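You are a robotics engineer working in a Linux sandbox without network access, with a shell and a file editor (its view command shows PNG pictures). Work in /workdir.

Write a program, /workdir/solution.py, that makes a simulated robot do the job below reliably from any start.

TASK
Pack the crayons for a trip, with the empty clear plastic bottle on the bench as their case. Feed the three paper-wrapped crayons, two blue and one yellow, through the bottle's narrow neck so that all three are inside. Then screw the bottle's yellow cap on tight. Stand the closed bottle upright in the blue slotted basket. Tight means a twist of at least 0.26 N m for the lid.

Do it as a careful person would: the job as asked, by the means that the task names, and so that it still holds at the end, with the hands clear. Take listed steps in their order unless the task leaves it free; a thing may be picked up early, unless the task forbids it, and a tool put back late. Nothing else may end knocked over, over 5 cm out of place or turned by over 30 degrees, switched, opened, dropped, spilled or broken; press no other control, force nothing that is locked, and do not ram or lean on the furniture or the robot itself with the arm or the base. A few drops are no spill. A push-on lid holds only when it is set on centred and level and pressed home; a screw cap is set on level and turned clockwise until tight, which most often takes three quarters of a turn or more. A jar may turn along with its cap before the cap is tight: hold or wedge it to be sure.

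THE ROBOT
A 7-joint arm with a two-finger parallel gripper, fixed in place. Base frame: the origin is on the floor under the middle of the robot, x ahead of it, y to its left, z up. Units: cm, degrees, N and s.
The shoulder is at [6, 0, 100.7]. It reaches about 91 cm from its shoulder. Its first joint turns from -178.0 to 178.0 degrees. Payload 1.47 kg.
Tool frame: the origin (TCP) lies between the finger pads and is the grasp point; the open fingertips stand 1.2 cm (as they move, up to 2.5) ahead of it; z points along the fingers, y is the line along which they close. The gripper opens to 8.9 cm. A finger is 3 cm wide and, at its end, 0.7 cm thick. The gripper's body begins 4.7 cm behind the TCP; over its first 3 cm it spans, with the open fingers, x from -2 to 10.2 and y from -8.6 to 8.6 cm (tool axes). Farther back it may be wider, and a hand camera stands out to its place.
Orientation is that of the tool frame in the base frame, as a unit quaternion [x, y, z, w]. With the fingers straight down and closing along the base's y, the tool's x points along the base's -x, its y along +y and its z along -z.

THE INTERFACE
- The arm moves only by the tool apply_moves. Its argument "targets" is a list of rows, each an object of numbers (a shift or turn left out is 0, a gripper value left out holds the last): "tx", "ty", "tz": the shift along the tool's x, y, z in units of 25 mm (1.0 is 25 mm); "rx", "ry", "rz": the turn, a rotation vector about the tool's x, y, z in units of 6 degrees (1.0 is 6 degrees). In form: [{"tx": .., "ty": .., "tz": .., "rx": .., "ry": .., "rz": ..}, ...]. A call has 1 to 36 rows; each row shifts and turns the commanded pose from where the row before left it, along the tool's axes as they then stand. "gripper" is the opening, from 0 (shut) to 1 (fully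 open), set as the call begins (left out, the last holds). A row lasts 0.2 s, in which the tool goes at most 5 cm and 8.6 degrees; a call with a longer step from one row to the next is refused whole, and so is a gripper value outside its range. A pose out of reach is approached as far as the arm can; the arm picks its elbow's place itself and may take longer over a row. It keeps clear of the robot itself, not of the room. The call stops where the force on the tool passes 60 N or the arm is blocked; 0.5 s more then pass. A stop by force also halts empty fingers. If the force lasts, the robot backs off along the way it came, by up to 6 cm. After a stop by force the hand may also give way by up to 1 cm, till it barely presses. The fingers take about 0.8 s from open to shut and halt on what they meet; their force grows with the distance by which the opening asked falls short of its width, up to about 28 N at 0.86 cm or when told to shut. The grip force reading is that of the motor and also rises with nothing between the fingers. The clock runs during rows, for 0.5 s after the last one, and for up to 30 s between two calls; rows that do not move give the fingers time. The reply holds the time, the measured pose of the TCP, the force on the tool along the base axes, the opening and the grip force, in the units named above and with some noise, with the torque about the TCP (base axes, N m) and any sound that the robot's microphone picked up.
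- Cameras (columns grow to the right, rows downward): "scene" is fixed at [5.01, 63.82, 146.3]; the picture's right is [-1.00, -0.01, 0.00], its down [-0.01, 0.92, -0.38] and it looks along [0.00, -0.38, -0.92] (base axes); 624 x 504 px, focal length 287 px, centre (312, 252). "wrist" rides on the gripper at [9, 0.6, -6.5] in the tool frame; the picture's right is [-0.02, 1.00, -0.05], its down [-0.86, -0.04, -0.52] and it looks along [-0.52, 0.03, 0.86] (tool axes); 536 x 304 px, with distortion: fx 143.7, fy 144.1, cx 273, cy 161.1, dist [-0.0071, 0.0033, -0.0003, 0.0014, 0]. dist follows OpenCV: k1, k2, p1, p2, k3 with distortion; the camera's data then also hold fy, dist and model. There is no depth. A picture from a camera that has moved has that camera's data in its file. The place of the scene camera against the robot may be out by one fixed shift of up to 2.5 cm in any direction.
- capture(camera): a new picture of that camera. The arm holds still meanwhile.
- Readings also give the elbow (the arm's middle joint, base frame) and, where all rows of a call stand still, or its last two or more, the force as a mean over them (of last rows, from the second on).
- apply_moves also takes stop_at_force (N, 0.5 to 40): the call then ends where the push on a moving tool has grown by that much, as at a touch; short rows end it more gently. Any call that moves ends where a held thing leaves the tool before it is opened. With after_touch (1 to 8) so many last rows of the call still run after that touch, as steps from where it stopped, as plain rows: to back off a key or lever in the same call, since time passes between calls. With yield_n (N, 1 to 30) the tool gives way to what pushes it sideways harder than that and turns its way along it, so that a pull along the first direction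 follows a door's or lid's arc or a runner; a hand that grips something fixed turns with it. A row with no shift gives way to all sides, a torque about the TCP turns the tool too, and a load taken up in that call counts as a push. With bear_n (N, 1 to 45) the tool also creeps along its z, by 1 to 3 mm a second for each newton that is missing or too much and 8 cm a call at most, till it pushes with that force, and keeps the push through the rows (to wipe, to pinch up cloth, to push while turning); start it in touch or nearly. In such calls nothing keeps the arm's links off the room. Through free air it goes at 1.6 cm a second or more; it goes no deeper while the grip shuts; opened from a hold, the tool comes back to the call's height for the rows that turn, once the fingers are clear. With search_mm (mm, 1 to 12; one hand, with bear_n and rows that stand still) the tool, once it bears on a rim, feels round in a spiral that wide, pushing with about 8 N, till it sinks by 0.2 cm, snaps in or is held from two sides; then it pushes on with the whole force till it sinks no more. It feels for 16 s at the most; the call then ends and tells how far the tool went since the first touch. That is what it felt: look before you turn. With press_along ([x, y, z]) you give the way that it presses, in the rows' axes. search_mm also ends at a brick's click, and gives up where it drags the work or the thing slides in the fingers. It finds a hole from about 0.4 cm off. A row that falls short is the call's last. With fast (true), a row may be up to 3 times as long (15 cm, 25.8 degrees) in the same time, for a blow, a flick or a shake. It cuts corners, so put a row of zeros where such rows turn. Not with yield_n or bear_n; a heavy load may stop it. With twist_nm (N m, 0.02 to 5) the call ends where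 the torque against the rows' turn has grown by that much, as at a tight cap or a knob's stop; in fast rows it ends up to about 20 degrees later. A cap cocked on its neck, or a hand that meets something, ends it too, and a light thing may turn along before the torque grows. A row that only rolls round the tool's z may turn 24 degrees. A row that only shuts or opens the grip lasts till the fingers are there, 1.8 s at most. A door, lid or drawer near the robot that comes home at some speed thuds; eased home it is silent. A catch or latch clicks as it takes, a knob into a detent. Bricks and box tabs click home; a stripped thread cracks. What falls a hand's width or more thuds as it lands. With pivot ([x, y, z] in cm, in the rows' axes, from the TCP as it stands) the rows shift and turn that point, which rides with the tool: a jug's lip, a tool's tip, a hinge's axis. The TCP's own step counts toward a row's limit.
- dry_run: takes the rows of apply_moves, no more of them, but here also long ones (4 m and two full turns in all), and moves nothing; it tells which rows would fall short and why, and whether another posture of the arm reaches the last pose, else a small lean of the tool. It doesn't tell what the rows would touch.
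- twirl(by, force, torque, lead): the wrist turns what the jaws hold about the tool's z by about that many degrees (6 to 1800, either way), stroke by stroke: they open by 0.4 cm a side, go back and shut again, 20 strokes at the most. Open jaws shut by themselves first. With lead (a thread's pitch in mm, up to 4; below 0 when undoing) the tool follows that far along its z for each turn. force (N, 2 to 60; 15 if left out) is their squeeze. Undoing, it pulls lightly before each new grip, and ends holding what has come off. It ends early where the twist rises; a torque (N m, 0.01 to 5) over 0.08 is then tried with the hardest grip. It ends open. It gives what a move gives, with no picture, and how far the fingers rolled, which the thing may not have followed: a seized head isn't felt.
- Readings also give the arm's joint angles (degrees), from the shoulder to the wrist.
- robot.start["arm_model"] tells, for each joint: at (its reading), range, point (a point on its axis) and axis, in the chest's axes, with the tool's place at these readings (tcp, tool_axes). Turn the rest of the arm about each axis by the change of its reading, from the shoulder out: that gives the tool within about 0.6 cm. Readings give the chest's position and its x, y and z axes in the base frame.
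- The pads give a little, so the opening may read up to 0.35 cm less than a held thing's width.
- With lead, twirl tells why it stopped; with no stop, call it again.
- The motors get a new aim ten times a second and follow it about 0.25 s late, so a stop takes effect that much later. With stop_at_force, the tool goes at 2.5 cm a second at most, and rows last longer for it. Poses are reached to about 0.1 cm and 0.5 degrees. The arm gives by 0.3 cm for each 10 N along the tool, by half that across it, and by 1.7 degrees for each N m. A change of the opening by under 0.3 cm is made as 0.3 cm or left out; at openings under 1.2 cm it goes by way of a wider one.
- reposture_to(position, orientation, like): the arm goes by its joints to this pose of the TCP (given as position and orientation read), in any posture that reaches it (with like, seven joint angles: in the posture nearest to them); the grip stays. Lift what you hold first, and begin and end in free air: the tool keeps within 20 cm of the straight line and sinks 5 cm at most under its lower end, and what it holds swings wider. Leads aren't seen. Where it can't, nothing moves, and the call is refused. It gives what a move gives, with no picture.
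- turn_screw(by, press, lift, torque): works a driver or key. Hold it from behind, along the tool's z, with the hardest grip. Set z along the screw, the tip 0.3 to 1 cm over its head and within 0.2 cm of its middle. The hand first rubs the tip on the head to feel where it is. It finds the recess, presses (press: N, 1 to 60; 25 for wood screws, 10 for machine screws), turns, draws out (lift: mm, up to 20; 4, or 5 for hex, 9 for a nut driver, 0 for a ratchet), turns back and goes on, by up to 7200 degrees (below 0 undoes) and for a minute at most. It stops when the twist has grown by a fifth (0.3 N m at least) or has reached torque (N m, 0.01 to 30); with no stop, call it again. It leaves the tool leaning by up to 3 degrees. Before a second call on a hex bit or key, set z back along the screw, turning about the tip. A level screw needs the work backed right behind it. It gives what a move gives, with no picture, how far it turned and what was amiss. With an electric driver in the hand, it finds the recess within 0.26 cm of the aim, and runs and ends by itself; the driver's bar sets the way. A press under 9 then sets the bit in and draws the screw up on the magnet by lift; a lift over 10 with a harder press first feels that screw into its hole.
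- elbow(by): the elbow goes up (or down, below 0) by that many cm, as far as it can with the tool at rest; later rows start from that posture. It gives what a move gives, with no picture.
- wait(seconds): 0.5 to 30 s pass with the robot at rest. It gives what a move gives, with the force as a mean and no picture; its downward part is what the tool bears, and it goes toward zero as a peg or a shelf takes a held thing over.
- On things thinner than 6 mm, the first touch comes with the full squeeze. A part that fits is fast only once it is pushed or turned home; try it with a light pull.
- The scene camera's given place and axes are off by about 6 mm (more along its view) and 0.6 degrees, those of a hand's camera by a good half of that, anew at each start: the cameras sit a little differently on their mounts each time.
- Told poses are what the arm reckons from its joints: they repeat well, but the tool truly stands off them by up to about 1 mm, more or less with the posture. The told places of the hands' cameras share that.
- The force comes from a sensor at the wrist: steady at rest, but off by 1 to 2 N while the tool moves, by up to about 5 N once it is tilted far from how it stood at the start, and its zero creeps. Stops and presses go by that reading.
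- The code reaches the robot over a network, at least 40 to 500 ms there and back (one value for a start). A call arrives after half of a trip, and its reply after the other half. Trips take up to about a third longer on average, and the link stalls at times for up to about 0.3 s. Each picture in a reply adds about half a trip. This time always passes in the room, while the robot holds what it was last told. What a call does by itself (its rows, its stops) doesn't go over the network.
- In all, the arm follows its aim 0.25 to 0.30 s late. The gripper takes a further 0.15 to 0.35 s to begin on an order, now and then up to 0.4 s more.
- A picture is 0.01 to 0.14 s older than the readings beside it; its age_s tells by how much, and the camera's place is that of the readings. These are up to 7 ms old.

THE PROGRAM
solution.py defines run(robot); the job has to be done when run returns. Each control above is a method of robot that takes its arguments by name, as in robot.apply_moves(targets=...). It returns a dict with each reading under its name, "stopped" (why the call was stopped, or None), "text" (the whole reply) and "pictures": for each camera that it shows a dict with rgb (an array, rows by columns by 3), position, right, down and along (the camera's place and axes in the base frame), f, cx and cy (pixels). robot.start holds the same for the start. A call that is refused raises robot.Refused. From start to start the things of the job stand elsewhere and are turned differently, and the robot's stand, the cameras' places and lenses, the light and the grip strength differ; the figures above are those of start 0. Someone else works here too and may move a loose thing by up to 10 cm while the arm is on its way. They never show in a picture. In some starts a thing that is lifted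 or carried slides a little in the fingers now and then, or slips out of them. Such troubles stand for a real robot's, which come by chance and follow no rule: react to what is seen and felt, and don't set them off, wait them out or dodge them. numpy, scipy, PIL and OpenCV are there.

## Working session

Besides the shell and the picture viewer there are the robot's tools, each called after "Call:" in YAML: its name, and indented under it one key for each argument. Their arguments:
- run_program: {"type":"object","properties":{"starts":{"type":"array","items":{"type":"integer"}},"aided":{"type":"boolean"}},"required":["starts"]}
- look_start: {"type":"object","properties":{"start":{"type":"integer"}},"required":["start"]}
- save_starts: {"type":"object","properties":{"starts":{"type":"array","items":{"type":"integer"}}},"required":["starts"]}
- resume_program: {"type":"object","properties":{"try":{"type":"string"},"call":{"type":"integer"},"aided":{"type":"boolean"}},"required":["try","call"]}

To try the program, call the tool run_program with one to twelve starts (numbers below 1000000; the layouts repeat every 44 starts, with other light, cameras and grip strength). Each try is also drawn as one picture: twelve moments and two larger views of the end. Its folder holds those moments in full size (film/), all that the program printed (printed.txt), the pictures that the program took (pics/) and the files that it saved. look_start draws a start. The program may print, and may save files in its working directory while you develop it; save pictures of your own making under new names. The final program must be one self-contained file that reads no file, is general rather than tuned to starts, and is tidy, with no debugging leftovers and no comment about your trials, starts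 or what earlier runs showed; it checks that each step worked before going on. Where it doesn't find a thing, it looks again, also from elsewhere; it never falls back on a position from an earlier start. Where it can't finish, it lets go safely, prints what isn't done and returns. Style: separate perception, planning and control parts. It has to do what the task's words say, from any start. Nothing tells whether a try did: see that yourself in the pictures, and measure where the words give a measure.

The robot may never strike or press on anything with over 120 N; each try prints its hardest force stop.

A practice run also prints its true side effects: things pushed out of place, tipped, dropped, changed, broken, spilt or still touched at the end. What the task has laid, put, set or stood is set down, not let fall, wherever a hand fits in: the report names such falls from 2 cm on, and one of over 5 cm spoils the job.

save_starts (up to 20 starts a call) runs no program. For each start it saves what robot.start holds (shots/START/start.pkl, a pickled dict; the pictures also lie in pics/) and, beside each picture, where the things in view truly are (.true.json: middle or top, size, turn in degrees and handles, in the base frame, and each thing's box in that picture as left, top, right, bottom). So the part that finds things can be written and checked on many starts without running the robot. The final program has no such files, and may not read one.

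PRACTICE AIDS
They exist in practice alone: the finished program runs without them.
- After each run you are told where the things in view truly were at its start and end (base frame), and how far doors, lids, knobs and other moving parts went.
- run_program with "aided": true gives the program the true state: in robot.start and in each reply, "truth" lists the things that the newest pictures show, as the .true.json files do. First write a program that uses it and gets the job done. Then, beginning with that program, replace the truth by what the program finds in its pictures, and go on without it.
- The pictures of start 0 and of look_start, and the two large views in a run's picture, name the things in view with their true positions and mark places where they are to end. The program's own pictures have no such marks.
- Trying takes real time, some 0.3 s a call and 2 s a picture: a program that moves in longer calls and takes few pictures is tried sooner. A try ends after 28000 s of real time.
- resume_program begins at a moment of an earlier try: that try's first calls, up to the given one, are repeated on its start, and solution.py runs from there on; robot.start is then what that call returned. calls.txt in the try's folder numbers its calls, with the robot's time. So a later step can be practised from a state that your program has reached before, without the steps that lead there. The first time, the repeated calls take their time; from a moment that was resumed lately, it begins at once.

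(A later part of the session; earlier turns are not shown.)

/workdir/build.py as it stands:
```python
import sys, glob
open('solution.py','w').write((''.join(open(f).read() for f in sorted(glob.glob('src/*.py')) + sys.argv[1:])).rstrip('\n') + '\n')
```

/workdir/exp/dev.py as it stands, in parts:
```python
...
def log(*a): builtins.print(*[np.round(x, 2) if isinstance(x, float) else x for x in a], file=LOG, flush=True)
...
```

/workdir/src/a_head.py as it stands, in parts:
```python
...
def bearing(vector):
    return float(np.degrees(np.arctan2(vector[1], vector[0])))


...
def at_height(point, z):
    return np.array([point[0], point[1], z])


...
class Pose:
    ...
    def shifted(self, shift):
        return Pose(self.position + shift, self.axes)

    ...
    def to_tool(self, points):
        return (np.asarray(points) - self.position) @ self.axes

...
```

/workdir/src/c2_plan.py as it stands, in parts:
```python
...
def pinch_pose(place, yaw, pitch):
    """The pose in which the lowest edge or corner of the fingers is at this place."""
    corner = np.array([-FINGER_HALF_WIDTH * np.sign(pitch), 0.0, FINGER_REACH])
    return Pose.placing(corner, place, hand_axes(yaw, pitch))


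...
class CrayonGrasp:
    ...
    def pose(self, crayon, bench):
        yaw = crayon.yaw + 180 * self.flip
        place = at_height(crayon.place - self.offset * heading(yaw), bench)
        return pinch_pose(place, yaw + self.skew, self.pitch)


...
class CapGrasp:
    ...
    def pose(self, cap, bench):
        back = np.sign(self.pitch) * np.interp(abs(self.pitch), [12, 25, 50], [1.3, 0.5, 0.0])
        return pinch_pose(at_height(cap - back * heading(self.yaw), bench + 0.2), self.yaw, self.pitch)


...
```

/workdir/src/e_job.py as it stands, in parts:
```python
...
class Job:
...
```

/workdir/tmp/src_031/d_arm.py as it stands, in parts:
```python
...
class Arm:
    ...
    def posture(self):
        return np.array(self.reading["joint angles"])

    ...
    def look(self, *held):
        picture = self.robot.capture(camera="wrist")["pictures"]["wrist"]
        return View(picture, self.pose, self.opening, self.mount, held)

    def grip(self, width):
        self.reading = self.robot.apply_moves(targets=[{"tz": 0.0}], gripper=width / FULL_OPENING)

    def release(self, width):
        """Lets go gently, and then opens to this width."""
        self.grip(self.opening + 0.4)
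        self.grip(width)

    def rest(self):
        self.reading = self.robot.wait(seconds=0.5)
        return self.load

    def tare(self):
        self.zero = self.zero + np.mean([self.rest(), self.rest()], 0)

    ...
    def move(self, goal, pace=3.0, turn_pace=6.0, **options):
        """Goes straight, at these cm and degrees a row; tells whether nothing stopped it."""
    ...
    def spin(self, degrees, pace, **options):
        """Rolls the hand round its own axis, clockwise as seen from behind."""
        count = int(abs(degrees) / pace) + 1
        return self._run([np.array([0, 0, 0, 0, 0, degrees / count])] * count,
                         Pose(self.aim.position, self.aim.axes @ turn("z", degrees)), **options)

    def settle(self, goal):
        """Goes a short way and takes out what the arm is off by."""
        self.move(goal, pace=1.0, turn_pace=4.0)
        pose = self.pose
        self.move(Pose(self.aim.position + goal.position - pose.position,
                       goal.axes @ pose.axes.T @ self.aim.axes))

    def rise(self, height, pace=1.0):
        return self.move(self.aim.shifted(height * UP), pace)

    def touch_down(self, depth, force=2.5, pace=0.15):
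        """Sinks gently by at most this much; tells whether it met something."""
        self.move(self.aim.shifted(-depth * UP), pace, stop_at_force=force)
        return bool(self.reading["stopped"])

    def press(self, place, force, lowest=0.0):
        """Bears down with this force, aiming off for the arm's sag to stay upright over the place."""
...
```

```bash
cd /workdir; cat exp/stick.py exp/skip.py lg.py; ls exp runs | head -150
```

```text
def _run(robot):
    job = Job(robot); arm = job.arm; c = arm.pose.position
    def see():
        arm.look(); L = [t for t in SPY.truth if t['name'] == 'lid'][0]; B = [t for t in SPY.truth if t['name'] == 'water bottle'][0]
        t, b = np.array(L['centre']), np.array(B['centre']); return t, 2 * b - t, (L['yaw'] - B['yaw']) % 360
    def S():
        t, f, _ = see(); t, f = arm.pose.to_tool(t), arm.pose.to_tool(f); return '(%.1f|%.1f)' % (t[1], f[1])
    arm.grip(2.95)
    for P in (7, 7, 9): arm.press(c, P); arm.spin(100, 12.0)
    arm.press(c, 2); arm.grip(3.5); arm.grip(3.9); arm.grip(4.3); log('NOTE', S()); arm.rise(3)
    t = see()[0]; arm.grip(0)
    for Ps in ((12, 20, 30, 40, 50, 57), (57, 57), (57, 57)):
        arm.spin(-(arm.posture[6] + 140), 22.0); yaw = bearing(arm.pose.axes[:, 0])
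        arm.settle(pinch_pose(at_height(t, 98.7), yaw, 0)); arm.tare(); arm.touch_down(1.4); z = arm.pose.position[2]; out = []
        for P in Ps:
            ok = arm.press(t, P, z - 0.5)
            if ok: arm.spin(30, 3.0, twist_nm=0.38)
            out += [P, '!' if arm.twisted else '%.2f' % arm.load[1], see()[2]]
        arm.press(t, 2); arm.rise(1.0, 0.3); log('NOTE top', *out, S(), see()[0][2])
    arm.grip(4.6); arm.spin(-(arm.posture[6] + 140), 22.0)
    for width in (3.0, 2.85):
        out = []
        for k in range(14):
            t, f, _ = see()
            if t[2] < 95: log('NOTE', *out); return
            arm.settle(pinch_pose(at_height(t, 97.95 - 1.6), yaw - 7 * k, 0))
            arm.grip(width); F = arm.reading['gripper_force']; o = arm.opening; arm.grip(3.5); arm.grip(3.9); arm.grip(4.3); out += ['%.0f' % F + S()]
        log('NOTE', width, *out)

def _run(robot):
    job = Job(robot); job.unpacked = []; job.do()
"""lg.py RUNGLOB [regex] [maxlines] : compact view of dev logs"""
import sys, glob, re
pat = sys.argv[2] if len(sys.argv) > 2 and sys.argv[2] else r'^(SETBACK|REFUSED|Traceback|\w*Error|END|TIGHT|NOTE)'
n = int(sys.argv[3]) if len(sys.argv) > 3 else 12
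w = int(sys.argv[4]) if len(sys.argv) > 4 else 150
for r in sorted(glob.glob('runs/' + sys.argv[1] + ('' if 'start' in sys.argv[1] else '_*')), key=lambda s: (s[:8], int(s.split('start')[1]))):
    L = [l.rstrip() for l in open(r + '/log.txt') if re.search(pat, l)]
    if L: print('==', r[5:], len(L))
    for l in L[:n]:
        l = re.sub(r'np\.float\d+\(([^)]*)\)', r'\1', l).replace('the force on the tool changed by as much as was asked', 'force').replace('; the commanded pose now', '|').split('| lie')[0]
        print(re.sub(r'\s+', ' ', l).replace('>move', '').replace('array', '')[:w])
exp:
base.py
base2.py
cal.py
dev.py
dev0.py
e1.py
e2.py
e3.py
e4.py
e5.py
e6.py
e7.py
hook.py
mkset.py
outline.py
peck.py
pinch.py
pinch2.py
skip.py
stick.py
stick2.py
t_all.py
t_bench.py
t_c2.py
t_cap.py
t_cap0.py
t_cray.py
t_head.py
t_map.py
t_outline.py
t_plan.py
tight.py
tight2.py
tight3.py
tight4.py

runs:
004_start88
005_start88
006_start88
007_start14
008_start14
009_start14
010_start102
010_start12
010_start13
010_start14
010_start58
010_start9
011_start14
011_start146
011_start190
011_start234
011_start278
011_start322
011_start366
011_start410
011_start454
011_start498
011_start542
011_start586
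012_start278
013_start17
013_start2
014_start0
014_start12
014_start13
014_start16
014_start22
014_start23
014_start30
014_start36
014_start37
014_start39
014_start5
014_start9
015_start0
016_start0
017_start0
018_start0
019_start0
020_start39
021_start102
021_start14
021_start22
022_start14
023_start14
024_start14
025_start14
026_start14
027_start0
027_start22
028_start0
029_start0
030_start0
031_start0
031_start1
031_start3
031_start4
031_start6
031_start7
032_start6
033_start6
034_start6
035_start1
035_start4
036_start4
037_start4
038_start4
039_start4
040_start4
041_start4
042_start6
043_start3
043_start4
043_start48
043_start7
043_start9
043_start92
044_start6
045_start4
046_start4
047_start4
048_start4
049_start4
```

```bash
cd /workdir && python3 lg.py 049 "^NOTE" 10 400; grep -n "NOTE top" runs/049_start4/log.txt | cut -c1-20; tail -n +1 runs/049_start4/calls.txt | sed -n '236,244p' | cut -c1-160; wc -l runs/049_start4/calls.txt; ls runs/049_start4 runs/035_start1; cat runs/035_start1/printed.txt | tail -20
```

```text
== 049_start4 6
NOTE (-0.1|-0.0)
NOTE top 12 0.04 120.0 20 0.04 116.0 30 0.12 110.0 40 0.17 104.0 50 0.23 96.0 57 ! 97.0 (-0.2|-0.2) 97.3
NOTE top 57 ! 97.0 57 ! 96.0 (0.0|0.1) 97.3
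NOTE top 57 ! 97.0 57 ! 96.0 (0.0|0.0) 97.3
NOTE 3.0 18(0.6|1.3) 4(0.6|1.1) 18(0.6|0.9) 18(0.6|0.7) 18(-0.6|-1.1) 18(-0.6|-0.6) 18(-0.6|-1.1) 18(-0.6|-1.2) 18(-0.6|-1.9) 17(-0.6|-1.2) 18(-0.6|-0.9) 18(-0.6|-1.4) 18(-0.6|-1.2) 18(-0.7|-1.4)
NOTE 2.85 18(-0.5|-0.9) 18(-0.5|-0.9) 18(-0.5|-0.6) 18(0.6|1.2) 18(0.6|1.2) 18(0.6|1.2) 18(0.6|0.9) 18(0.6|1.0) 18(-0.7|-0.8) 18(-0.6|-0.8) 18(-0.7|-1.1) 18(-0.6|-1.3) 18(0.5|0.8) 18(0.5|1.3)
52:NOTE top 12 0.04 
87:NOTE top 57 ! 97.
115:NOTE top 57 ! 97
236 303.0 s apply_moves
237 305.3 s apply_moves
238 307.7 s apply_moves
239 308.9 s apply_moves
240 310.9 s apply_moves
241 312.3 s apply_moves
242 313.1 s apply_moves
243 314.0 s apply_moves
244 316.4 s apply_moves
577 runs/049_start4/calls.txt
runs/035_start1:
calls.txt
film
film.png
log.txt
pics
printed.txt
shots.pkl
solution.py

runs/049_start4:
calls.txt
film
film.png
log.txt
pics
printed.txt
shots.pkl
solution.py
Done; the cap took a twist of at least 0.38 N m.
```

```bash
cd /workdir && sed -n '113,150p' runs/049_start4/log.txt | cut -c1-190
```

```text
110    shot 16 S>see>look  HELD lid [0.18 0.03 4.04] tilt 0
111    shot 17 see>look  HELD lid [0.18 0.03 4.04] tilt 0
NOTE top 57 ! 97.0 57 ! 96.0 (0.0|0.0) 97.3
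112 439.1 grip [ 20.98  44.08 101.32] F [-0.5  0.  -0.2] Mz -0.01 op 4.6  
113 440.0 spin [ 20.98  44.08 101.32] F [-0.4  0.1 -0.2] Mz -0.01 op 4.6  
114    shot 18 see>look  HELD lid [0.18 0.03 4.02] tilt 0
115 441.4 settle>move [20.71 43.93 98.7 ] F [-0.5 -0.1 -0.1] Mz 0.0 op 4.6  
116 442.2 settle>move [20.88 43.94 98.81] F [-0.3  0.1  0. ] Mz 0.0 op 4.6  
117 443.5 grip [20.86 43.96 98.83] F [-0.3  0.2 -0.1] Mz -0.01 op 3.12  
118 445.1 grip [20.86 43.96 98.82] F [-0.4  0.1 -0.2] Mz 0.0 op 3.44  
119 446.3 grip [20.86 43.96 98.82] F [-0.3  0.2 -0.4] Mz 0.0 op 3.84  
120 447.6 grip [20.87 43.96 98.81] F [-0.4  0.2 -0.2] Mz 0.0 op 4.24  
121    shot 19 S>see>look  HELD lid [0.11 0.57 1.51] tilt 1
122    shot 20 see>look  HELD lid [0.11 0.57 1.51] tilt 1
123 448.9 settle>move [20.42 44.33 98.74] F [-0.4  0.  -0.3] Mz -0.01 op 4.24  
124 449.8 settle>move [20.51 44.34 98.83] F [-0.4 -0.1 -0.3] Mz -0.01 op 4.24  
125 451.0 grip [20.5  44.35 98.84] F [-0.5  0.1 -0.2] Mz -0.01 op 3.12  
126 452.3 grip [20.5  44.35 98.84] F [-0.5  0.  -0.3] Mz -0.01 op 3.48  
127 453.3 grip [20.5  44.35 98.83] F [-0.5  0.  -0.5] Mz 0.0 op 3.89  
128 454.5 grip [20.5  44.35 98.83] F [-0.5  0.1 -0.5] Mz -0.01 op 4.28  
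129    shot 21 S>see>look  HELD lid [0.05 0.63 1.53] tilt 1
130    shot 22 see>look  HELD lid [0.05 0.63 1.53] tilt 1
131 455.9 settle>move [20.14 44.77 98.75] F [-0.3  0.  -0.5] Mz 0.0 op 4.28  
132 456.8 settle>move [20.27 44.93 98.88] F [-0.5  0.4 -0.4] Mz -0.01 op 4.28  
133 458.4 grip [20.27 44.93 98.87] F [-0.5  0.4 -0.3] Mz 0.0 op 3.17  
134 459.6 grip [20.27 44.92 98.81] F [-0.5  0.5 -0.2] Mz 0.0 op 3.44  
135 460.9 grip [20.27 44.92 98.81] F [-0.5  0.5 -0.3] Mz -0.01 op 3.84  
136 461.9 grip [20.27 44.92 98.81] F [-0.5  0.5 -0.4] Mz -0.01 op 4.24  
137    shot 23 S>see>look  HELD lid [0.09 0.64 1.51] tilt 0
138    shot 24 see>look  HELD lid [0.09 0.64 1.51] tilt 0
139 463.3 settle>move [20.02 45.44 98.76] F [-0.5  0.1 -0.4] Mz 0.0 op 4.24  
140 464.1 settle>move [20.03 45.43 98.74] F [-0.3  0.1 -0.2] Mz 0.0 op 4.24  
141 465.8 grip [20.   45.42 98.86] F [-0.3  0.4  2.3] Mz -0.01 op 3.17  
142 467.0 grip [19.97 45.51 98.79] F [-0.5  0.1 -0.5] Mz 0.0 op 3.48  
143 468.2 grip [19.98 45.5  98.79] F [-0.5  0.2 -0.5] Mz 0.0 op 3.89  
144 469.5 grip [19.98 45.5  98.79] F [-0.6  0.2 -0.4] Mz 0.0 op 4.28  
145    shot 25 S>see>look  HELD lid [-0.13  0.59  1.49] tilt 0
146    shot 26 see>look  HELD lid [-0.13  0.59  1.49] tilt 0
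```

```bash
cd /workdir && grep -n "440.0 s" runs/049_start4/calls.txt; cat > exp/cure.py <<'E'

def _run(robot):
    job = Job(robot); arm = job.arm
    def see():
        arm.look(); L = [t for t in SPY.truth if t['name'] == 'lid'][0]; B = [t for t in SPY.truth if t['name'] == 'water bottle'][0]
        t, b = np.array(L['centre']), np.array(B['centre']); return t, 2 * b - t, B['yaw']
    def S():
        t0, f, y = see(); t, f = arm.pose.to_tool(t0), arm.pose.to_tool(f); return '(x%.2f y%.2f|%.1f %.1f z%.2f yaw %d)' % (t[0], t[1], f[0], f[1], t0[2], y)
    yaw = bearing(arm.pose.axes[:, 0])
    def stick():
        t = see()[0]
        if t[2] < 95: raise SystemExit
        arm.settle(pinch_pose(at_height(t, 97.95 - 1.6), yaw - 30, 0)); arm.grip(3.0); arm.grip(3.5); arm.grip(4.3); log('NOTE stick', S())
    stick()
    robot.wait(seconds=20); log('NOTE waited', S())
    s = np.sign(arm.pose.to_tool(see()[0])[1])
    arm.move(arm.aim.shifted(0.4 * s * arm.aim.axes[:, 1]), 0.1); log('NOTE away .4', S())
    arm.move(arm.aim.shifted(0.4 * s * arm.aim.axes[:, 1]), 0.1); log('NOTE away .8', S())
    arm.move(arm.aim.shifted(0.6 * arm.aim.axes[:, 0]), 0.1); log('NOTE x .6', S())
    arm.spin(20, 2); log('NOTE spin slow', S())
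    arm.spin(-20, 22); log('NOTE spin quick', S())
    for k in range(3): arm.rise(0.3, 0.1); log('NOTE rise', S(), arm.rest())
    for k in range(3): arm.rise(-0.3, 0.1); log('NOTE sink', S(), arm.rest())
    for k in range(4): arm.rise(-0.2, 0.1); log('NOTE push', S(), arm.rest())
    for k in range(4): arm.rise(0.2, 0.1); log('NOTE back', S(), arm.rest())
E
python3 build.py exp/dev.py exp/cure.py
```

```text
353:353 440.0 s apply_moves
```

Call:
resume_program:
  try: "049_start4"
  call: 353
  aided: true

```text
start 4: the program ran to its end; ended at 512 s after 62 calls; force stops 0; side effects: the hand isn't clear of bottle/cap; picture: runs/050_start4/film.png
truly, at the start (base frame, cm): crayon middle [19.4, 36.9, 76.7], turned 147.0 degrees; bottle top [29.5, 52.4, 76.7], turned 93.0 degrees; crayon middle [17.0, 52.8, 76.7], turned 41.0 degrees; crayon middle [6.9, 66.6, 76.7], turned 31.0 degrees; water bottle middle [29.5, 52.4, 86.9], turned 93.0 degrees; blue waste basket top [54.7, 41.0, 76.7], turned 52.0 degrees
truly, at the end (base frame, cm): crayon middle [20.2, 42.4, 81.1], turned -141.0 degrees; bottle top [20.8, 43.5, 76.7], turned -99.0 degrees; crayon middle [19.7, 43.9, 81.1], turned -53.0 degrees; crayon middle [21.0, 43.5, 80.5], turned 78.0 degrees; water bottle middle [20.8, 43.5, 86.9], turned -99.0 degrees; blue waste basket top [54.7, 41.0, 76.7], turned 52.0 degrees; lid middle [20.8, 43.5, 97.3], turned -2.0 degrees; paper ball middle [44.5, 58.1, 78.4], turned 7.0 degrees; waste basket middle [54.7, 41.0, 86.8], turned 52.0 degrees; outer folded bag strip middle [37.1, 69.3, 77.5], its own corners [[25.6, 65.2, 76.3], [34.8, 57.4, 76.3], [41.7, 65.5, 76.3], [32.6, 73.3, 76.3]], 37% lying open; bin bag roll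 middle [38.4, 70.8, 78.2], turned -41.0 degrees; inner folded bag strip middle [38.4, 70.8, 77.9], its own corners [[32.7, 73.4, 76.3], [41.8, 65.6, 76.3], [43.2, 67.2, 76.4], [34.1, 75.0, 76.4]], 15% lying open; green basket's bag middle [20.2, 83.6, 90.1]; waste basket middle [20.3, 83.6, 86.8], turned 49.0 degrees; green basket's bag drawstring middle [20.3, 84.5, 90.4]; orange peel middle [20.3, 83.5, 84.3], turned 120.0 degrees
```

```bash
cd /workdir && python3 lg.py 050 "^NOTE|Error" 40 200
```

```text
== 050_start4 21
NOTE stick (x-0.00 y-0.48|-0.0 -0.6 z97.30 yaw -99)
NOTE waited (x-0.00 y-0.48|-0.0 -0.6 z97.30 yaw -99)
NOTE away .4 (x-0.00 y-0.10|-0.0 -0.3 z97.30 yaw -99)
NOTE away .8 (x0.03 y0.31|0.0 0.1 z97.30 yaw -99)
NOTE x .6 (x-0.58 y0.24|-0.6 0.1 z97.30 yaw -99)
NOTE spin slow (x-0.48 y0.47|-0.5 0.3 z97.30 yaw -99)
NOTE spin quick (x-0.63 y0.27|-0.6 0.1 z97.30 yaw -99)
NOTE rise (x-0.62 y0.30|-0.6 0.2 z97.30 yaw -99) [-0.1 -0.01]
NOTE rise (x-0.52 y0.30|-0.5 0.2 z97.30 yaw -99) [-0.1 -0.01]
NOTE rise (x-0.56 y0.31|-0.6 0.2 z97.30 yaw -99) [-0.1 -0.01]
NOTE sink (x-0.53 y0.28|-0.5 0.2 z97.30 yaw -99) [-0.1 0. ]
NOTE sink (x-0.56 y0.28|-0.6 0.2 z97.30 yaw -99) [-0.1 -0.01]
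NOTE sink (x-0.56 y0.31|-0.6 0.2 z97.30 yaw -99) [0. 0.]
NOTE push (x-0.56 y0.30|-0.6 0.2 z97.30 yaw -99) [-0.1 0. ]
NOTE push (x-0.57 y0.25|-0.6 0.1 z97.30 yaw -99) [0.1 0. ]
NOTE push (x-0.65 y0.28|-0.6 0.1 z97.30 yaw -99) [-0.1 0. ]
NOTE push (x-0.61 y0.28|-0.6 0.1 z97.30 yaw -99) [-0.1 0. ]
NOTE back (x-0.62 y0.30|-0.6 0.1 z97.30 yaw -99) [0. 0.]
NOTE back (x-0.63 y0.30|-0.6 0.1 z97.30 yaw -99) [-0.3 -0.01]
NOTE back (x-0.65 y0.32|-0.6 0.2 z97.30 yaw -99) [-0.1 -0.01]
NOTE back (x-0.63 y0.30|-0.6 0.1 z97.30 yaw -99) [-0.3 0. ]
```

```bash
cd /workdir && cat > exp/cure.py <<'E'

def _run(robot):
    job = Job(robot); arm = job.arm
    def see():
        arm.look(); L = [t for t in SPY.truth if t['name'] == 'lid'][0]; B = [t for t in SPY.truth if t['name'] == 'water bottle'][0]
        t, b = np.array(L['centre']), np.array(B['centre']); return t, 2 * b - t, (L['tilt'], B['tilt'])
    def S():
        t0, f, y = see(); t, f = arm.pose.to_tool(t0), arm.pose.to_tool(f); return '(%.2f|%.1f z%.1f t%d%d)' % (t[1], f[1], t0[2] - 97.3, *y)
    yaw = bearing(arm.pose.axes[:, 0])
    for k in range(10):
        t = see()[0]
        if t[2] < 95: return
        arm.settle(pinch_pose(at_height(t, 97.95 - 1.6), yaw - 7 * k, 0)); out = []
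        for w in (3.0, 3.5, 3.9, 4.3): arm.grip(w); out += [S()]
        s = np.sign(arm.pose.to_tool(see()[0])[1])
        for j in range(2): arm.move(arm.aim.shifted(0.45 * s * arm.aim.axes[:, 1]), 0.1); out += ['>', S()]
        log('NOTE', *out)
E
python3 build.py exp/dev.py exp/cure.py
```

```text
(no output)
```

Call:
resume_program:
  try: "049_start4"
  call: 353
  aided: true

```text
start 4: the program ran to its end; ended at 557 s after 160 calls; force stops 0; side effects: the hand isn't clear of bottle/cap; picture: runs/051_start4/film.png
truly, at the start (base frame, cm): crayon middle [19.4, 36.9, 76.7], turned 147.0 degrees; bottle top [29.5, 52.4, 76.7], turned 93.0 degrees; crayon middle [17.0, 52.8, 76.7], turned 41.0 degrees; crayon middle [6.9, 66.6, 76.7], turned 31.0 degrees; water bottle middle [29.5, 52.4, 86.9], turned 93.0 degrees; blue waste basket top [54.7, 41.0, 76.7], turned 52.0 degrees
truly, at the end (base frame, cm): crayon middle [22.9, 41.1, 80.8], turned 164.0 degrees; bottle top [23.4, 42.0, 76.7], turned -113.0 degrees; crayon middle [22.9, 42.0, 80.5], turned -95.0 degrees; crayon middle [23.7, 42.0, 80.5], turned 65.0 degrees; water bottle middle [23.4, 42.0, 86.9], turned -113.0 degrees; blue waste basket top [54.7, 41.0, 76.7], turned 52.0 degrees; lid middle [23.4, 42.0, 97.3], turned -16.0 degrees; waste basket middle [54.7, 41.0, 86.8], turned 52.0 degrees; paper ball middle [44.5, 58.1, 78.4], turned 7.0 degrees; outer folded bag strip middle [37.1, 69.3, 77.5], its own corners [[25.6, 65.2, 76.3], [34.8, 57.4, 76.3], [41.7, 65.5, 76.3], [32.6, 73.3, 76.3]], 37% lying open; bin bag roll middle [38.4, 70.8, 78.2], turned -41.0 degrees; inner folded bag strip middle [38.4, 70.8, 77.9], its own corners [[32.7, 73.4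, 76.3], [41.8, 65.6, 76.3], [43.2, 67.2, 76.4], [34.1, 75.0, 76.4]], 15% lying open; green basket's bag middle [20.2, 83.6, 90.1]; waste basket middle [20.3, 83.6, 86.8], turned 49.0 degrees; green basket's bag drawstring middle [20.3, 84.5, 90.4]; orange peel middle [20.3, 83.5, 84.3], turned 120.0 degrees
```

```bash
cd /workdir && python3 lg.py 051 "^NOTE|Error" 40 220
```

```text
== 051_start4 10
NOTE (0.01|-0.1 z0.0 t00) (-0.13|-0.5 z0.0 t00) (-0.30|-0.7 z0.0 t11) (-0.51|-1.7 z0.1 t33) > (-0.55|-1.1 z0.0 t22) > (-0.52|-0.9 z0.0 t11)
NOTE (0.04|-0.9 z0.1 t33) (-0.09|-1.0 z0.1 t22) (-0.31|-0.9 z0.0 t22) (-0.50|-1.0 z0.0 t11) > (-0.51|-1.2 z0.1 t22) > (-0.51|-1.0 z0.0 t22)
NOTE (-0.00|-0.4 z0.0 t22) (-0.19|-0.4 z0.0 t11) (-0.32|-0.5 z0.0 t00) (-0.51|-0.5 z0.0 t00) > (-0.05|-0.1 z0.0 t00) > (0.41|0.4 z0.0 t00)
NOTE (0.05|-0.1 z0.0 t00) (-0.03|-0.0 z0.0 t00) (-0.03|-0.0 z0.0 t00) (-0.03|-0.0 z0.0 t00) > (0.40|0.4 z0.0 t00) > (0.60|0.8 z0.0 t11)
NOTE (0.05|0.3 z0.0 t11) (-0.14|-0.3 z0.0 t11) (-0.34|-0.3 z0.0 t00) (-0.54|-0.7 z0.0 t11) > (-0.44|-0.4 z0.0 t00) > (-0.03|0.0 z0.0 t00)
NOTE (0.03|-0.2 z0.0 t00) (-0.07|-0.1 z0.0 t00) (-0.07|-0.1 z0.0 t00) (-0.07|-0.1 z0.0 t00) > (0.42|0.4 z0.0 t00) > (0.60|0.8 z0.0 t11)
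NOTE (-0.00|1.6 z0.1 t44) (0.09|1.7 z0.1 t44) (0.31|1.5 z0.1 t44) (0.52|1.5 z0.1 t33) > (0.54|1.3 z0.0 t22) > (0.61|0.8 z0.0 t11)
NOTE (0.04|0.2 z0.0 t11) (-0.15|-0.5 z0.0 t00) (-0.37|-0.7 z0.0 t11) (-0.60|-1.1 z0.0 t11) > (-0.63|-0.7 z0.0 t00) > (-0.20|-0.3 z0.0 t00)
NOTE (0.03|0.0 z0.0 t00) (0.15|0.5 z0.0 t11) (0.34|0.8 z0.0 t11) (0.56|0.8 z0.0 t11) > (0.51|1.0 z0.0 t11) > (0.52|0.6 z0.0 t00)
NOTE (-0.05|0.3 z0.0 t11) (0.13|0.7 z0.0 t11) (0.32|0.7 z0.0 t11) (0.54|0.7 z0.0 t11) > (0.48|0.6 z0.0 t00) > (0.18|0.2 z0.0 t00)
```

```bash
cd /workdir && cat > exp/cure.py <<'E'

def _run(robot):
    job = Job(robot); arm = job.arm
    def see():
        arm.look(); L = [t for t in SPY.truth if t['name'] == 'lid'][0]; B = [t for t in SPY.truth if t['name'] == 'water bottle'][0]
        t, b = np.array(L['centre']), np.array(B['centre']); return t, 2 * b - t, (L['tilt'], B['tilt'])
    def S():
        t0, f, y = see(); t, f = arm.pose.to_tool(t0), arm.pose.to_tool(f); return '(%.1f|%.1f%s)' % (t[1], f[1], ' z%.1f' % (t0[2] - 97.3) if t0[2] > 97.35 else '')
    yaw = bearing(arm.pose.axes[:, 0])
    for depth, width, push in ((2.0, 0, 4), (2.0, 3.0, 4), (1.1, 0, 4), (1.1, 3.0, 4)):
        out = []
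        for k in range(8):
            t = see()[0]
            if t[2] < 95: return
            arm.settle(pinch_pose(at_height(t, 97.95 + 0.5), yaw - 7 * k, 0)); arm.rise(-0.5 - depth)
            arm.grip(width); arm.rise(1.5); arm.tare(); arm.touch_down(2.5); arm.press(arm.pose.position, push)
            arm.grip(3.5); arm.grip(4.3); out += [S()]
            arm.rise(depth + 0.5, 0.3)
            if see()[0][2] > 97.5: out += ['LIFTED']; arm.touch_down(4)
        log('NOTE', depth, width, push, *out)
E
python3 build.py exp/dev.py exp/cure.py
```

```text
(no output)
```

Call:
resume_program:
  try: "049_start4"
  call: 353
  aided: true

```text
start 4: the program ran to its end; ended at 1021 s after 502 calls; force stops 0; side effects: the hand isn't clear of bottle/cap; picture: runs/052_start4/film.png
truly, at the start (base frame, cm): crayon middle [19.4, 36.9, 76.7], turned 147.0 degrees; bottle top [29.5, 52.4, 76.7], turned 93.0 degrees; crayon middle [17.0, 52.8, 76.7], turned 41.0 degrees; crayon middle [6.9, 66.6, 76.7], turned 31.0 degrees; water bottle middle [29.5, 52.4, 86.9], turned 93.0 degrees; blue waste basket top [54.7, 41.0, 76.7], turned 52.0 degrees
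truly, at the end (base frame, cm): crayon middle [20.8, 43.8, 81.1], turned -147.0 degrees; bottle top [21.3, 44.7, 76.7], turned -98.0 degrees; crayon middle [20.2, 45.0, 81.0], turned -54.0 degrees; crayon middle [21.5, 44.8, 80.5], turned 81.0 degrees; water bottle middle [21.3, 44.7, 86.9], turned -98.0 degrees; blue waste basket top [54.7, 41.0, 76.7], turned 52.0 degrees; lid middle [21.3, 44.7, 97.3], turned -2.0 degrees; paper ball middle [44.5, 58.1, 78.4], turned 7.0 degrees; waste basket middle [54.7, 41.0, 86.8], turned 52.0 degrees; outer folded bag strip middle [37.1, 69.3, 77.5], its own corners [[25.6, 65.2, 76.3], [34.8, 57.4, 76.3], [41.7, 65.5, 76.3], [32.6, 73.3, 76.3]], 37% lying open; bin bag roll middle [38.4, 70.8, 78.2], turned -41.0 degrees; inner folded bag strip middle [38.4, 70.8, 77.9], its own corners [[32.7, 73.4, 76.3], [41.8, 65.6, 76.3], [43.2, 67.2, 76.4], [34.1, 75.0, 76.4]], 15% lying open; green basket's bag middle [20.2, 83.6, 90.1]; green basket's bag drawstring middle [20.3, 84.5, 90.4]; waste basket middle [20.3, 83.6, 86.8], turned 49.0 degrees; orange peel middle [20.3, 83.5, 84.3], turned 120.0 degrees
```

```bash
cd /workdir && python3 lg.py 052 "^NOTE|Error" 40 260
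```

```text
== 052_start4 4
NOTE 2.0 0 4 (0.1|0.0) (-0.0|-0.0) (-0.0|-0.0) (0.1|0.1) (-0.0|0.0) (-0.0|-0.1) (0.0|0.0) (0.1|0.0)
NOTE 2.0 3.0 4 (-0.0|-0.0) (-0.1|0.0) (0.1|0.0) (0.1|0.1) (-0.0|-0.1) (-0.0|0.1) (-0.1|0.0) (0.1|0.1)
NOTE 1.1 0 4 (0.0|0.0) (0.0|0.1) (0.1|0.1) (0.0|0.0) (-0.0|-0.0) (0.0|0.0) (-0.0|-0.0) (0.1|0.0)
NOTE 1.1 3.0 4 (0.0|-0.1) (-0.1|-0.3) (-0.0|-0.1) (0.1|0.1) (0.1|0.0) (0.0|0.0) (-0.0|-0.0) (0.0|0.0)
```

```bash
cd /workdir
cat > exp/cure.py <<'E'

def _run(robot):
    job = Job(robot); arm = job.arm; c = arm.pose.position
    def see():
        arm.look(); L = [t for t in SPY.truth if t['name'] == 'lid'][0]; B = [t for t in SPY.truth if t['name'] == 'water bottle'][0]
        t, b = np.array(L['centre']), np.array(B['centre']); return t, B['yaw'], (L['yaw'] - B['yaw']) % 360, L
    log('NOTE', *see()[1:3])
    arm.press(c, 7); arm.spin(100, 12.0); log('NOTE', *see()[1:3])
    arm.press(c, 4); arm.release(4.4); arm.rise(3)
    t = see()[0]; arm.grip(0)
    for Ps in ((57, 57, 40, 20, 57, 57, 57, 57, 57), (57, 57, 57, 30, 57)):
        arm.spin(-(arm.posture[6] + 140), 22.0); yaw = bearing(arm.pose.axes[:, 0])
        arm.settle(pinch_pose(at_height(t, 98.9), yaw, 0)); arm.tare(); arm.touch_down(1.4); z = arm.pose.position[2]
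        for P in Ps:
            ok = arm.press(t, P, z - 0.6)
            if ok: arm.spin(30, 3.0, twist_nm=0.38)
            log('NOTE top', P, arm.twisted, arm.load, arm.pose.position[2] - z, *see()[1:3])
        arm.press(t, 2); arm.rise(1.0, 0.3)
    log('NOTE', see()[3])
E
python3 build.py exp/dev.py exp/cure.py
```

```text
(no output)
```

Call:
resume_program:
  try: "035_start4"
  call: 240
  aided: true

```text
start 4: the program ran to its end; ended at 444 s after 108 calls; force stops 0; side effects: the hand isn't clear of bottle/cap; picture: runs/053_start4/film.png
truly, at the start (base frame, cm): crayon middle [19.4, 36.9, 76.7], turned 147.0 degrees; bottle top [29.5, 52.4, 76.7], turned 93.0 degrees; crayon middle [17.0, 52.8, 76.7], turned 41.0 degrees; crayon middle [6.9, 66.6, 76.7], turned 31.0 degrees; water bottle middle [29.5, 52.4, 86.9], turned 93.0 degrees; blue waste basket top [54.7, 41.0, 76.7], turned 52.0 degrees
truly, at the end (base frame, cm): crayon middle [19.6, 42.0, 81.1], turned -85.0 degrees; crayon middle [18.1, 42.7, 81.0], turned -21.0 degrees; crayon middle [19.2, 43.1, 80.5], turned 138.0 degrees; water bottle middle [19.1, 42.9, 86.9], turned -39.0 degrees; blue waste basket top [54.7, 41.0, 76.7], turned 52.0 degrees; lid middle [19.1, 42.9, 97.3], turned 57.0 degrees; paper ball middle [44.5, 58.1, 78.4], turned 7.0 degrees; waste basket middle [54.7, 41.0, 86.8], turned 52.0 degrees; outer folded bag strip middle [37.1, 69.3, 77.5], its own corners [[25.6, 65.2, 76.3], [34.8, 57.4, 76.3], [41.7, 65.5, 76.3], [32.6, 73.3, 76.3]], 37% lying open; bin bag roll middle [38.4, 70.8, 78.2], turned -41.0 degrees; inner folded bag strip middle [38.4, 70.8, 77.9], its own corners [[32.7, 73.4, 76.3], [41.8, 65.6, 76.3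], [43.2, 67.2, 76.4], [34.1, 75.0, 76.4]], 15% lying open; green basket's bag middle [20.2, 83.6, 90.1]; green basket's bag drawstring middle [20.3, 84.5, 90.4]; waste basket middle [20.3, 83.6, 86.8], turned 49.0 degrees; orange peel middle [20.3, 83.5, 84.3], turned 120.0 degrees
```

```bash
cd /workdir && python3 lg.py 053 "^NOTE|Error" 40 400
```

```text
== 053_start4 17
NOTE 94.0 6.0
NOTE 68.0 292.0
NOTE top 57 False [58. 0.05] -0.14 67.0 264.0
NOTE top 57 False [56.8 0.04] -0.19 66.0 235.0
NOTE top 40 False [39.7 0.03] -0.2 65.0 206.0
NOTE top 20 False [20.1 0.03] -0.19 64.0 178.0
NOTE top 57 False [56.2 0.04] -0.27 64.0 148.0
NOTE top 57 False [55.6 0.09] -0.32 63.0 119.0
NOTE top 57 False [56.5 0.19] -0.32 49.0 104.0
NOTE top 57 False [56.7 0.22] -0.34 25.0 99.0
NOTE top 57 True [4.3 0.01] -0.24 4.0 97.0
NOTE top 57 True [2.65 0. ] 0.01 1.0 96.0
NOTE top 57 True [4.25 0.01] -0.02 -2.0 96.0
NOTE top 57 True [4.15 0. ] 0.0 -5.0 96.0
NOTE top 30 False [30.25 0.11] -0.09 -35.0 96.0
NOTE top 57 True [5.45 0. ] 0.0 -39.0 96.0
NOTE {'name': 'lid', 'centre': [19.1, 42.9, 97.3], 'size': [3.2, 3.2, 1.3], 'yaw': 57.0, 'tilt': 0, 'foot_top_z': [96.6, 97.9]}
```

```bash
cd /workdir && cat > exp/cure.py <<'E'

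def _run(robot):
    job = Job(robot); arm = job.arm; c = arm.pose.position
    def see():
        arm.look(); L = [t for t in SPY.truth if t['name'] == 'lid'][0]; B = [t for t in SPY.truth if t['name'] == 'water bottle'][0]
        t, b = np.array(L['centre']), np.array(B['centre']); return t, B['yaw'], (L['yaw'] - B['yaw']) % 360, L
    log('NOTE', *see()[1:3])
    arm.press(c, 9); arm.spin(200, 12.0); log('NOTE', *see()[1:3])
    arm.press(c, 9); arm.spin(see()[2] - 140, 12.0); log('NOTE', *see()[1:3])
    arm.press(c, 4); arm.release(4.4); arm.rise(3)
    t = see()[0]; arm.grip(0)
    arm.spin(-(arm.posture[6] + 140), 22.0); yaw = bearing(arm.pose.axes[:, 0])
    arm.settle(pinch_pose(at_height(t, 98.9), yaw, 0)); arm.tare(); arm.touch_down(1.4); z = arm.pose.position[2]
    for T in (0.06, 0.09, 0.12, 0.15, 0.18, 0.21, 0.24, 0.27, 0.30, 0.33, 0.36, 0.40, 0.45, 0.5):
        ok = arm.press(t, 57, z - 0.6); b = arm.rest()[1]; q = arm.posture[6]
        if ok: arm.spin(30, 0.9, twist_nm=T)
        log('NOTE top', T, 'base', b, arm.twisted, arm.load, 'hand', arm.posture[6] - q, *see()[1:3])
    arm.press(t, 2); arm.rise(1.0, 0.3)
E
python3 build.py exp/dev.py exp/cure.py
```

```text
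(no output)
```

Call:
resume_program:
  try: "035_start4"
  call: 240
  aided: true

```text
start 4: the program ran to its end; ended at 529 s after 154 calls; force stops 0; side effects: the hand isn't clear of bottle/cap; picture: runs/054_start4/film.png
truly, at the start (base frame, cm): crayon middle [19.4, 36.9, 76.7], turned 147.0 degrees; bottle top [29.5, 52.4, 76.7], turned 93.0 degrees; crayon middle [17.0, 52.8, 76.7], turned 41.0 degrees; crayon middle [6.9, 66.6, 76.7], turned 31.0 degrees; water bottle middle [29.5, 52.4, 86.9], turned 93.0 degrees; blue waste basket top [54.7, 41.0, 76.7], turned 52.0 degrees
truly, at the end (base frame, cm): crayon middle [22.7, 45.6, 81.1], turned -116.0 degrees; bottle top [22.7, 46.8, 76.7], turned -71.0 degrees; crayon middle [21.6, 46.5, 81.0], turned -36.0 degrees; crayon middle [22.8, 46.9, 80.5], turned 105.0 degrees; water bottle middle [22.7, 46.8, 86.9], turned -71.0 degrees; blue waste basket top [54.7, 41.0, 76.7], turned 52.0 degrees; lid middle [22.7, 46.8, 97.3], turned 28.0 degrees; paper ball middle [44.5, 58.1, 78.4], turned 7.0 degrees; waste basket middle [54.7, 41.0, 86.8], turned 52.0 degrees; outer folded bag strip middle [37.1, 69.3, 77.5], its own corners [[25.6, 65.2, 76.3], [34.8, 57.4, 76.3], [41.7, 65.5, 76.3], [32.6, 73.3, 76.3]], 37% lying open; bin bag roll middle [38.4, 70.8, 78.2], turned -41.0 degrees; inner folded bag strip middle [38.4, 70.8, 77.9], its own corners [[32.7, 73.4, 76.3], [41.8, 65.6, 76.3], [43.2, 67.2, 76.4], [34.1, 75.0, 76.4]], 15% lying open; green basket's bag middle [20.2, 83.6, 90.1]; green basket's bag drawstring middle [20.3, 84.5, 90.4]; waste basket middle [20.3, 83.6, 86.8], turned 49.0 degrees; orange peel middle [20.3, 83.5, 84.3], turned 120.0 degrees
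```

```bash
cd /workdir && python3 lg.py 054 "^NOTE|Error" 40 400
```

```text
== 054_start4 17
NOTE 94.0 6.0
NOTE 60.0 200.0
NOTE 59.0 141.0
NOTE top 0.06 base 0.01 True [3.75 0. ] hand 20.2 56.0 124.0
NOTE top 0.09 base 0.01 True [4.05 0.01] hand 2.7 56.0 120.0
NOTE top 0.12 base 0.0 True [4.55 0.01] hand 2.3 54.0 120.0
NOTE top 0.15 base 0.01 True [5.55 0.01] hand 5.4 52.0 116.0
NOTE top 0.18 base 0.01 True [5.35 0. ] hand 4.5 50.0 113.0
NOTE top 0.21 base 0.01 False [48.45 0.01] hand 0.0 49.0 114.0
NOTE top 0.24 base 0.01 True [6.35 0.01] hand 10.4 43.0 110.0
NOTE top 0.27 base 0.01 False [24.45 0.01] hand 0.0 43.0 110.0
NOTE top 0.3 base 0.0 True [6.15 0.01] hand 9.3 37.0 107.0
NOTE top 0.33 base 0.01 False [9.45 0.01] hand 0.0 37.0 106.0
NOTE top 0.36 base 0.0 False [56.45 0.12] hand 29.2 12.0 102.0
NOTE top 0.4 base 0.03 False [56.85 0.22] hand 29.4 -17.0 102.0
NOTE top 0.45 base 0.01 False [56.95 0.17] hand 29.7 -45.0 101.0
NOTE top 0.5 base 0.0 False [57.05 0.14] hand 29.7 -72.0 99.0
```

```bash
cd /workdir && python3 lg.py 054 "HELD|NOTE|spin" 70 150 | tail -48; python3 lg.py 054 "^( 8[0-9]| 9[0-9]|10[0-9]) " 40 150
```

```text
 4 316.8 spin [20.83 44.34 98.97] F [ 0.4 -0.3 4.5] Mz 0.0 op 3.12
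 5 shot 1 see>look HELD lid [-0.13 -0.01 1.57] tilt 1
NOTE 60.0 200.0
 8 shot 2 see>look HELD lid [-0.18 -0.09 1.59] tilt 1
 9 320.6 spin [20.8 44.39 98.92] F [-0.3 -0.5 9.6] Mz 0.01 op 3.12
 10 shot 3 see>look HELD lid [-0.22 0.05 1.62] tilt 1
NOTE 59.0 141.0
 15 shot 4 see>look HELD lid [ 0.06 -2.46 4.32] tilt 2
 17 330.9 spin [ 20.77 44.28 101.66] F [-0.2 0. 0. ] Mz -0.01 op 0.0
 30 356.4 spin [ 22.38 46.26 100.37] F [-0.5 -0.2 3.4] Mz -0.01 op 0.0 stopped in row 25: the torque grew by the amount asked; the commanded pose is n
 31 shot 5 see>look HELD lid [ 0.61 -0.14 3.07] tilt 1
NOTE top 0.06 base 0.01 True [3.75 0. ] hand 20.2 56.0 124.0
 40 367.9 spin [ 22.4 46.24 100.36] F [-0.3 -0.3 3.7] Mz 0.0 op 0.0 stopped in row 4: the torque grew by the amount asked; the commanded pose is now t
 41 shot 6 see>look HELD lid [ 0.73 -0.25 3.06] tilt 0
NOTE top 0.09 base 0.01 True [4.05 0.01] hand 2.7 56.0 120.0
 50 379.0 spin [ 22.35 46.26 100.36] F [-0.4 0.1 4.2] Mz 0.0 op 0.0 stopped in row 4: the torque grew by the amount asked; the commanded pose is now t
 51 shot 7 see>look HELD lid [ 0.76 -0.19 3.06] tilt 1
NOTE top 0.12 base 0.0 True [4.55 0.01] hand 2.3 54.0 120.0
 61 392.4 spin [ 22.35 46.28 100.35] F [-0.7 0.3 5.2] Mz 0.0 op 0.0 stopped in row 8: the torque grew by the amount asked; the commanded pose is now t
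 62 shot 8 see>look HELD lid [ 0.75 -0.3 3.05] tilt 1
NOTE top 0.15 base 0.01 True [5.55 0.01] hand 5.4 52.0 116.0
 73 405.9 spin [ 22.31 46.2 100.35] F [-1.1 -0.6 5. ] Mz -0.01 op 0.0 stopped in row 7: the torque grew by the amount asked; the commanded pose is now
 74 shot 9 see>look HELD lid [ 0.7 -0.26 3.05] tilt 1
NOTE top 0.18 base 0.01 True [5.35 0. ] hand 4.5 50.0 113.0
 86 shot 10 see>look HELD lid [ 0.76 -0.23 3.03] tilt 0
NOTE top 0.21 base 0.01 False [48.45 0.01] hand 0.0 49.0 114.0
 89 424.7 spin [ 22.34 46.2 100.35] F [-0.5 -0.4 6. ] Mz 0.0 op 0.0 stopped in row 13: the torque grew by the amount asked; the commanded pose is now 
 90 shot 11 see>look HELD lid [ 0.78 -0.32 3.05] tilt 1
NOTE top 0.24 base 0.01 True [6.35 0.01] hand 10.4 43.0 110.0
102 shot 12 see>look HELD lid [ 0.67 -0.23 2.98] tilt 0
NOTE top 0.27 base 0.01 False [24.45 0.01] hand 0.0 43.0 110.0
108 445.1 spin [ 22.36 46.27 100.33] F [-0.9 -0.4 5.8] Mz 0.0 op 0.0 stopped in row 13: the torque grew by the amount asked; the commanded pose is now
109 shot 13 see>look HELD lid [ 0.7 -0.3 3.03] tilt 1
NOTE top 0.3 base 0.0 True [6.15 0.01] hand 9.3 37.0 107.0
121 shot 14 see>look HELD lid [ 0.71 -0.24 3.03] tilt 0
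NOTE top 0.33 base 0.01 False [9.45 0.01] hand 0.0 37.0 106.0
130 475.5 spin [ 22.17 46.11 100.2 ] F [-2. -0.6 56.1] Mz 0.11 op 0.0
131 shot 15 see>look HELD lid [ 0.69 -0.32 3. ] tilt 1
NOTE top 0.36 base 0.0 False [56.45 0.12] hand 29.2 12.0 102.0
134 489.5 spin [ 22.2 46.22 100.21] F [-2. 0.5 56.5] Mz 0.21 op 0.0
135 shot 16 see>look HELD lid [ 0.7 -0.33 3.01] tilt 1
NOTE top 0.4 base 0.03 False [56.85 0.22] hand 29.4 -17.0 102.0
138 503.4 spin [ 22.43 46.13 100.22] F [-2. 1.6 56.6] Mz 0.16 op 0.0
139 shot 17 see>look HELD lid [ 0.59 -0.31 3.02] tilt 1
NOTE top 0.45 base 0.01 False [56.95 0.17] hand 29.7 -45.0 101.0
142 517.0 spin [ 22.37 46.12 100.2 ] F [-0.7 1.4 56.7] Mz 0.13 op 0.0
143 shot 18 see>look HELD lid [ 0.6 -0.28 3. ] tilt 1
NOTE top 0.5 base 0.0 False [57.05 0.14] hand 29.7 -72.0 99.0
== 054_start4 30
 80 411.2 press [ 22.33 46.09 100.32] F [-0.7 -0.1 11.3] Mz 0.0 op 0.0
 81 412.3 press [ 22.38 46.12 100.29] F [-0.6 -0.7 16.5] Mz 0.0 op 0.0
 82 413.5 press [ 22.39 46.14 100.27] F [-0.3 -0.5 25.1] Mz 0.01 op 0.0
 83 414.8 press [ 22.26 46.08 100.26] F [ 0.2 -0.1 35.7] Mz 0.0 op 0.0
 84 416.0 press [ 22.28 46.17 100.23] F [ 0.1 -0.8 47.8] Mz 0.01 op 0.0
 85 417.1 rest [ 22.28 46.17 100.23] F [ 0.1 -0.7 48.1] Mz 0.0 op 0.0
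 86 shot 10 see>look HELD lid [ 0.76 -0.23 3.03] tilt 0
 87 418.3 press [ 22.27 46.13 100.22] F [ 0.3 -0.5 55.6] Mz 0.0 op 0.0
 88 419.4 rest [ 22.26 46.13 100.22] F [ 0.4 -0.5 55.5] Mz 0.0 op 0.0
 89 424.7 spin [ 22.34 46.2 100.35] F [-0.5 -0.4 6. ] Mz 0.0 op 0.0 stopped in row 13: the torque grew by the amount asked; the commanded pose is now 
 90 shot 11 see>look HELD lid [ 0.78 -0.32 3.05] tilt 1
 91 425.7 press [ 22.28 46.13 100.34] F [-0.4 -0.4 6.4] Mz 0.0 op 0.0
 92 426.6 press [ 22.29 46.05 100.34] F [-0.8 -0.5 4.7] Mz 0.0 op 0.0
 93 427.4 press [ 22.34 46.1 100.35] F [-0.8 -0.3 5.4] Mz 0.0 op 0.0
 94 428.2 press [ 22.38 46.05 100.32] F [-0.9 -0.6 5.1] Mz 0.0 op 0.0
 95 429.1 press [ 22.38 46.12 100.35] F [-1. -0.1 4.1] Mz 0.0 op 0.0
 96 430.2 press [ 22.3 46.13 100.33] F [-0.5 -0.5 7.6] Mz 0.01 op 0.0
 97 431.0 press [ 22.38 46.13 100.32] F [-0.7 -0.3 7.9] Mz 0.0 op 0.0
 98 431.9 press [ 22.33 46.02 100.32] F [-0.7 0.2 10.3] Mz 0.0 op 0.0
 99 432.9 press [ 22.35 46.03 100.3 ] F [-0.6 0.4 15.6] Mz 0.01 op 0.0
100 434.1 press [ 22.34 46.06 100.28] F [-0.8 0. 23.4] Mz 0.0 op 0.0
101 435.2 rest [ 22.3 46.06 100.28] F [-0.7 0.1 24.1] Mz 0.0 op 0.0
102 shot 12 see>look HELD lid [ 0.67 -0.23 2.98] tilt 0
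103 436.6 press [ 22.32 46.07 100.25] F [-0.7 -0.1 35.3] Mz 0.0 op 0.0
104 437.9 press [ 22.34 46.17 100.23] F [-0.7 -1.5 48.9] Mz 0.0 op 0.0
105 438.9 press [ 22.28 46.11 100.24] F [-0.3 -0.6 53.7] Mz 0.0 op 0.0
106 439.8 press [ 22.3 46.06 100.23] F [ 0. -0.1 55.5] Mz 0.0 op 0.0
107 440.9 rest [ 22.36 46.09 100.21] F [-0.6 -0.4 56.3] Mz -0.01 op 0.0
108 445.1 spin [ 22.36 46.27 100.33] F [-0.9 -0.4 5.8] Mz 0.0 op 0.0 stopped in row 13: the torque grew by the amount asked; the commanded pose is now
109 shot 13 see>look HELD lid [ 0.7 -0.3 3.03] tilt 1
```

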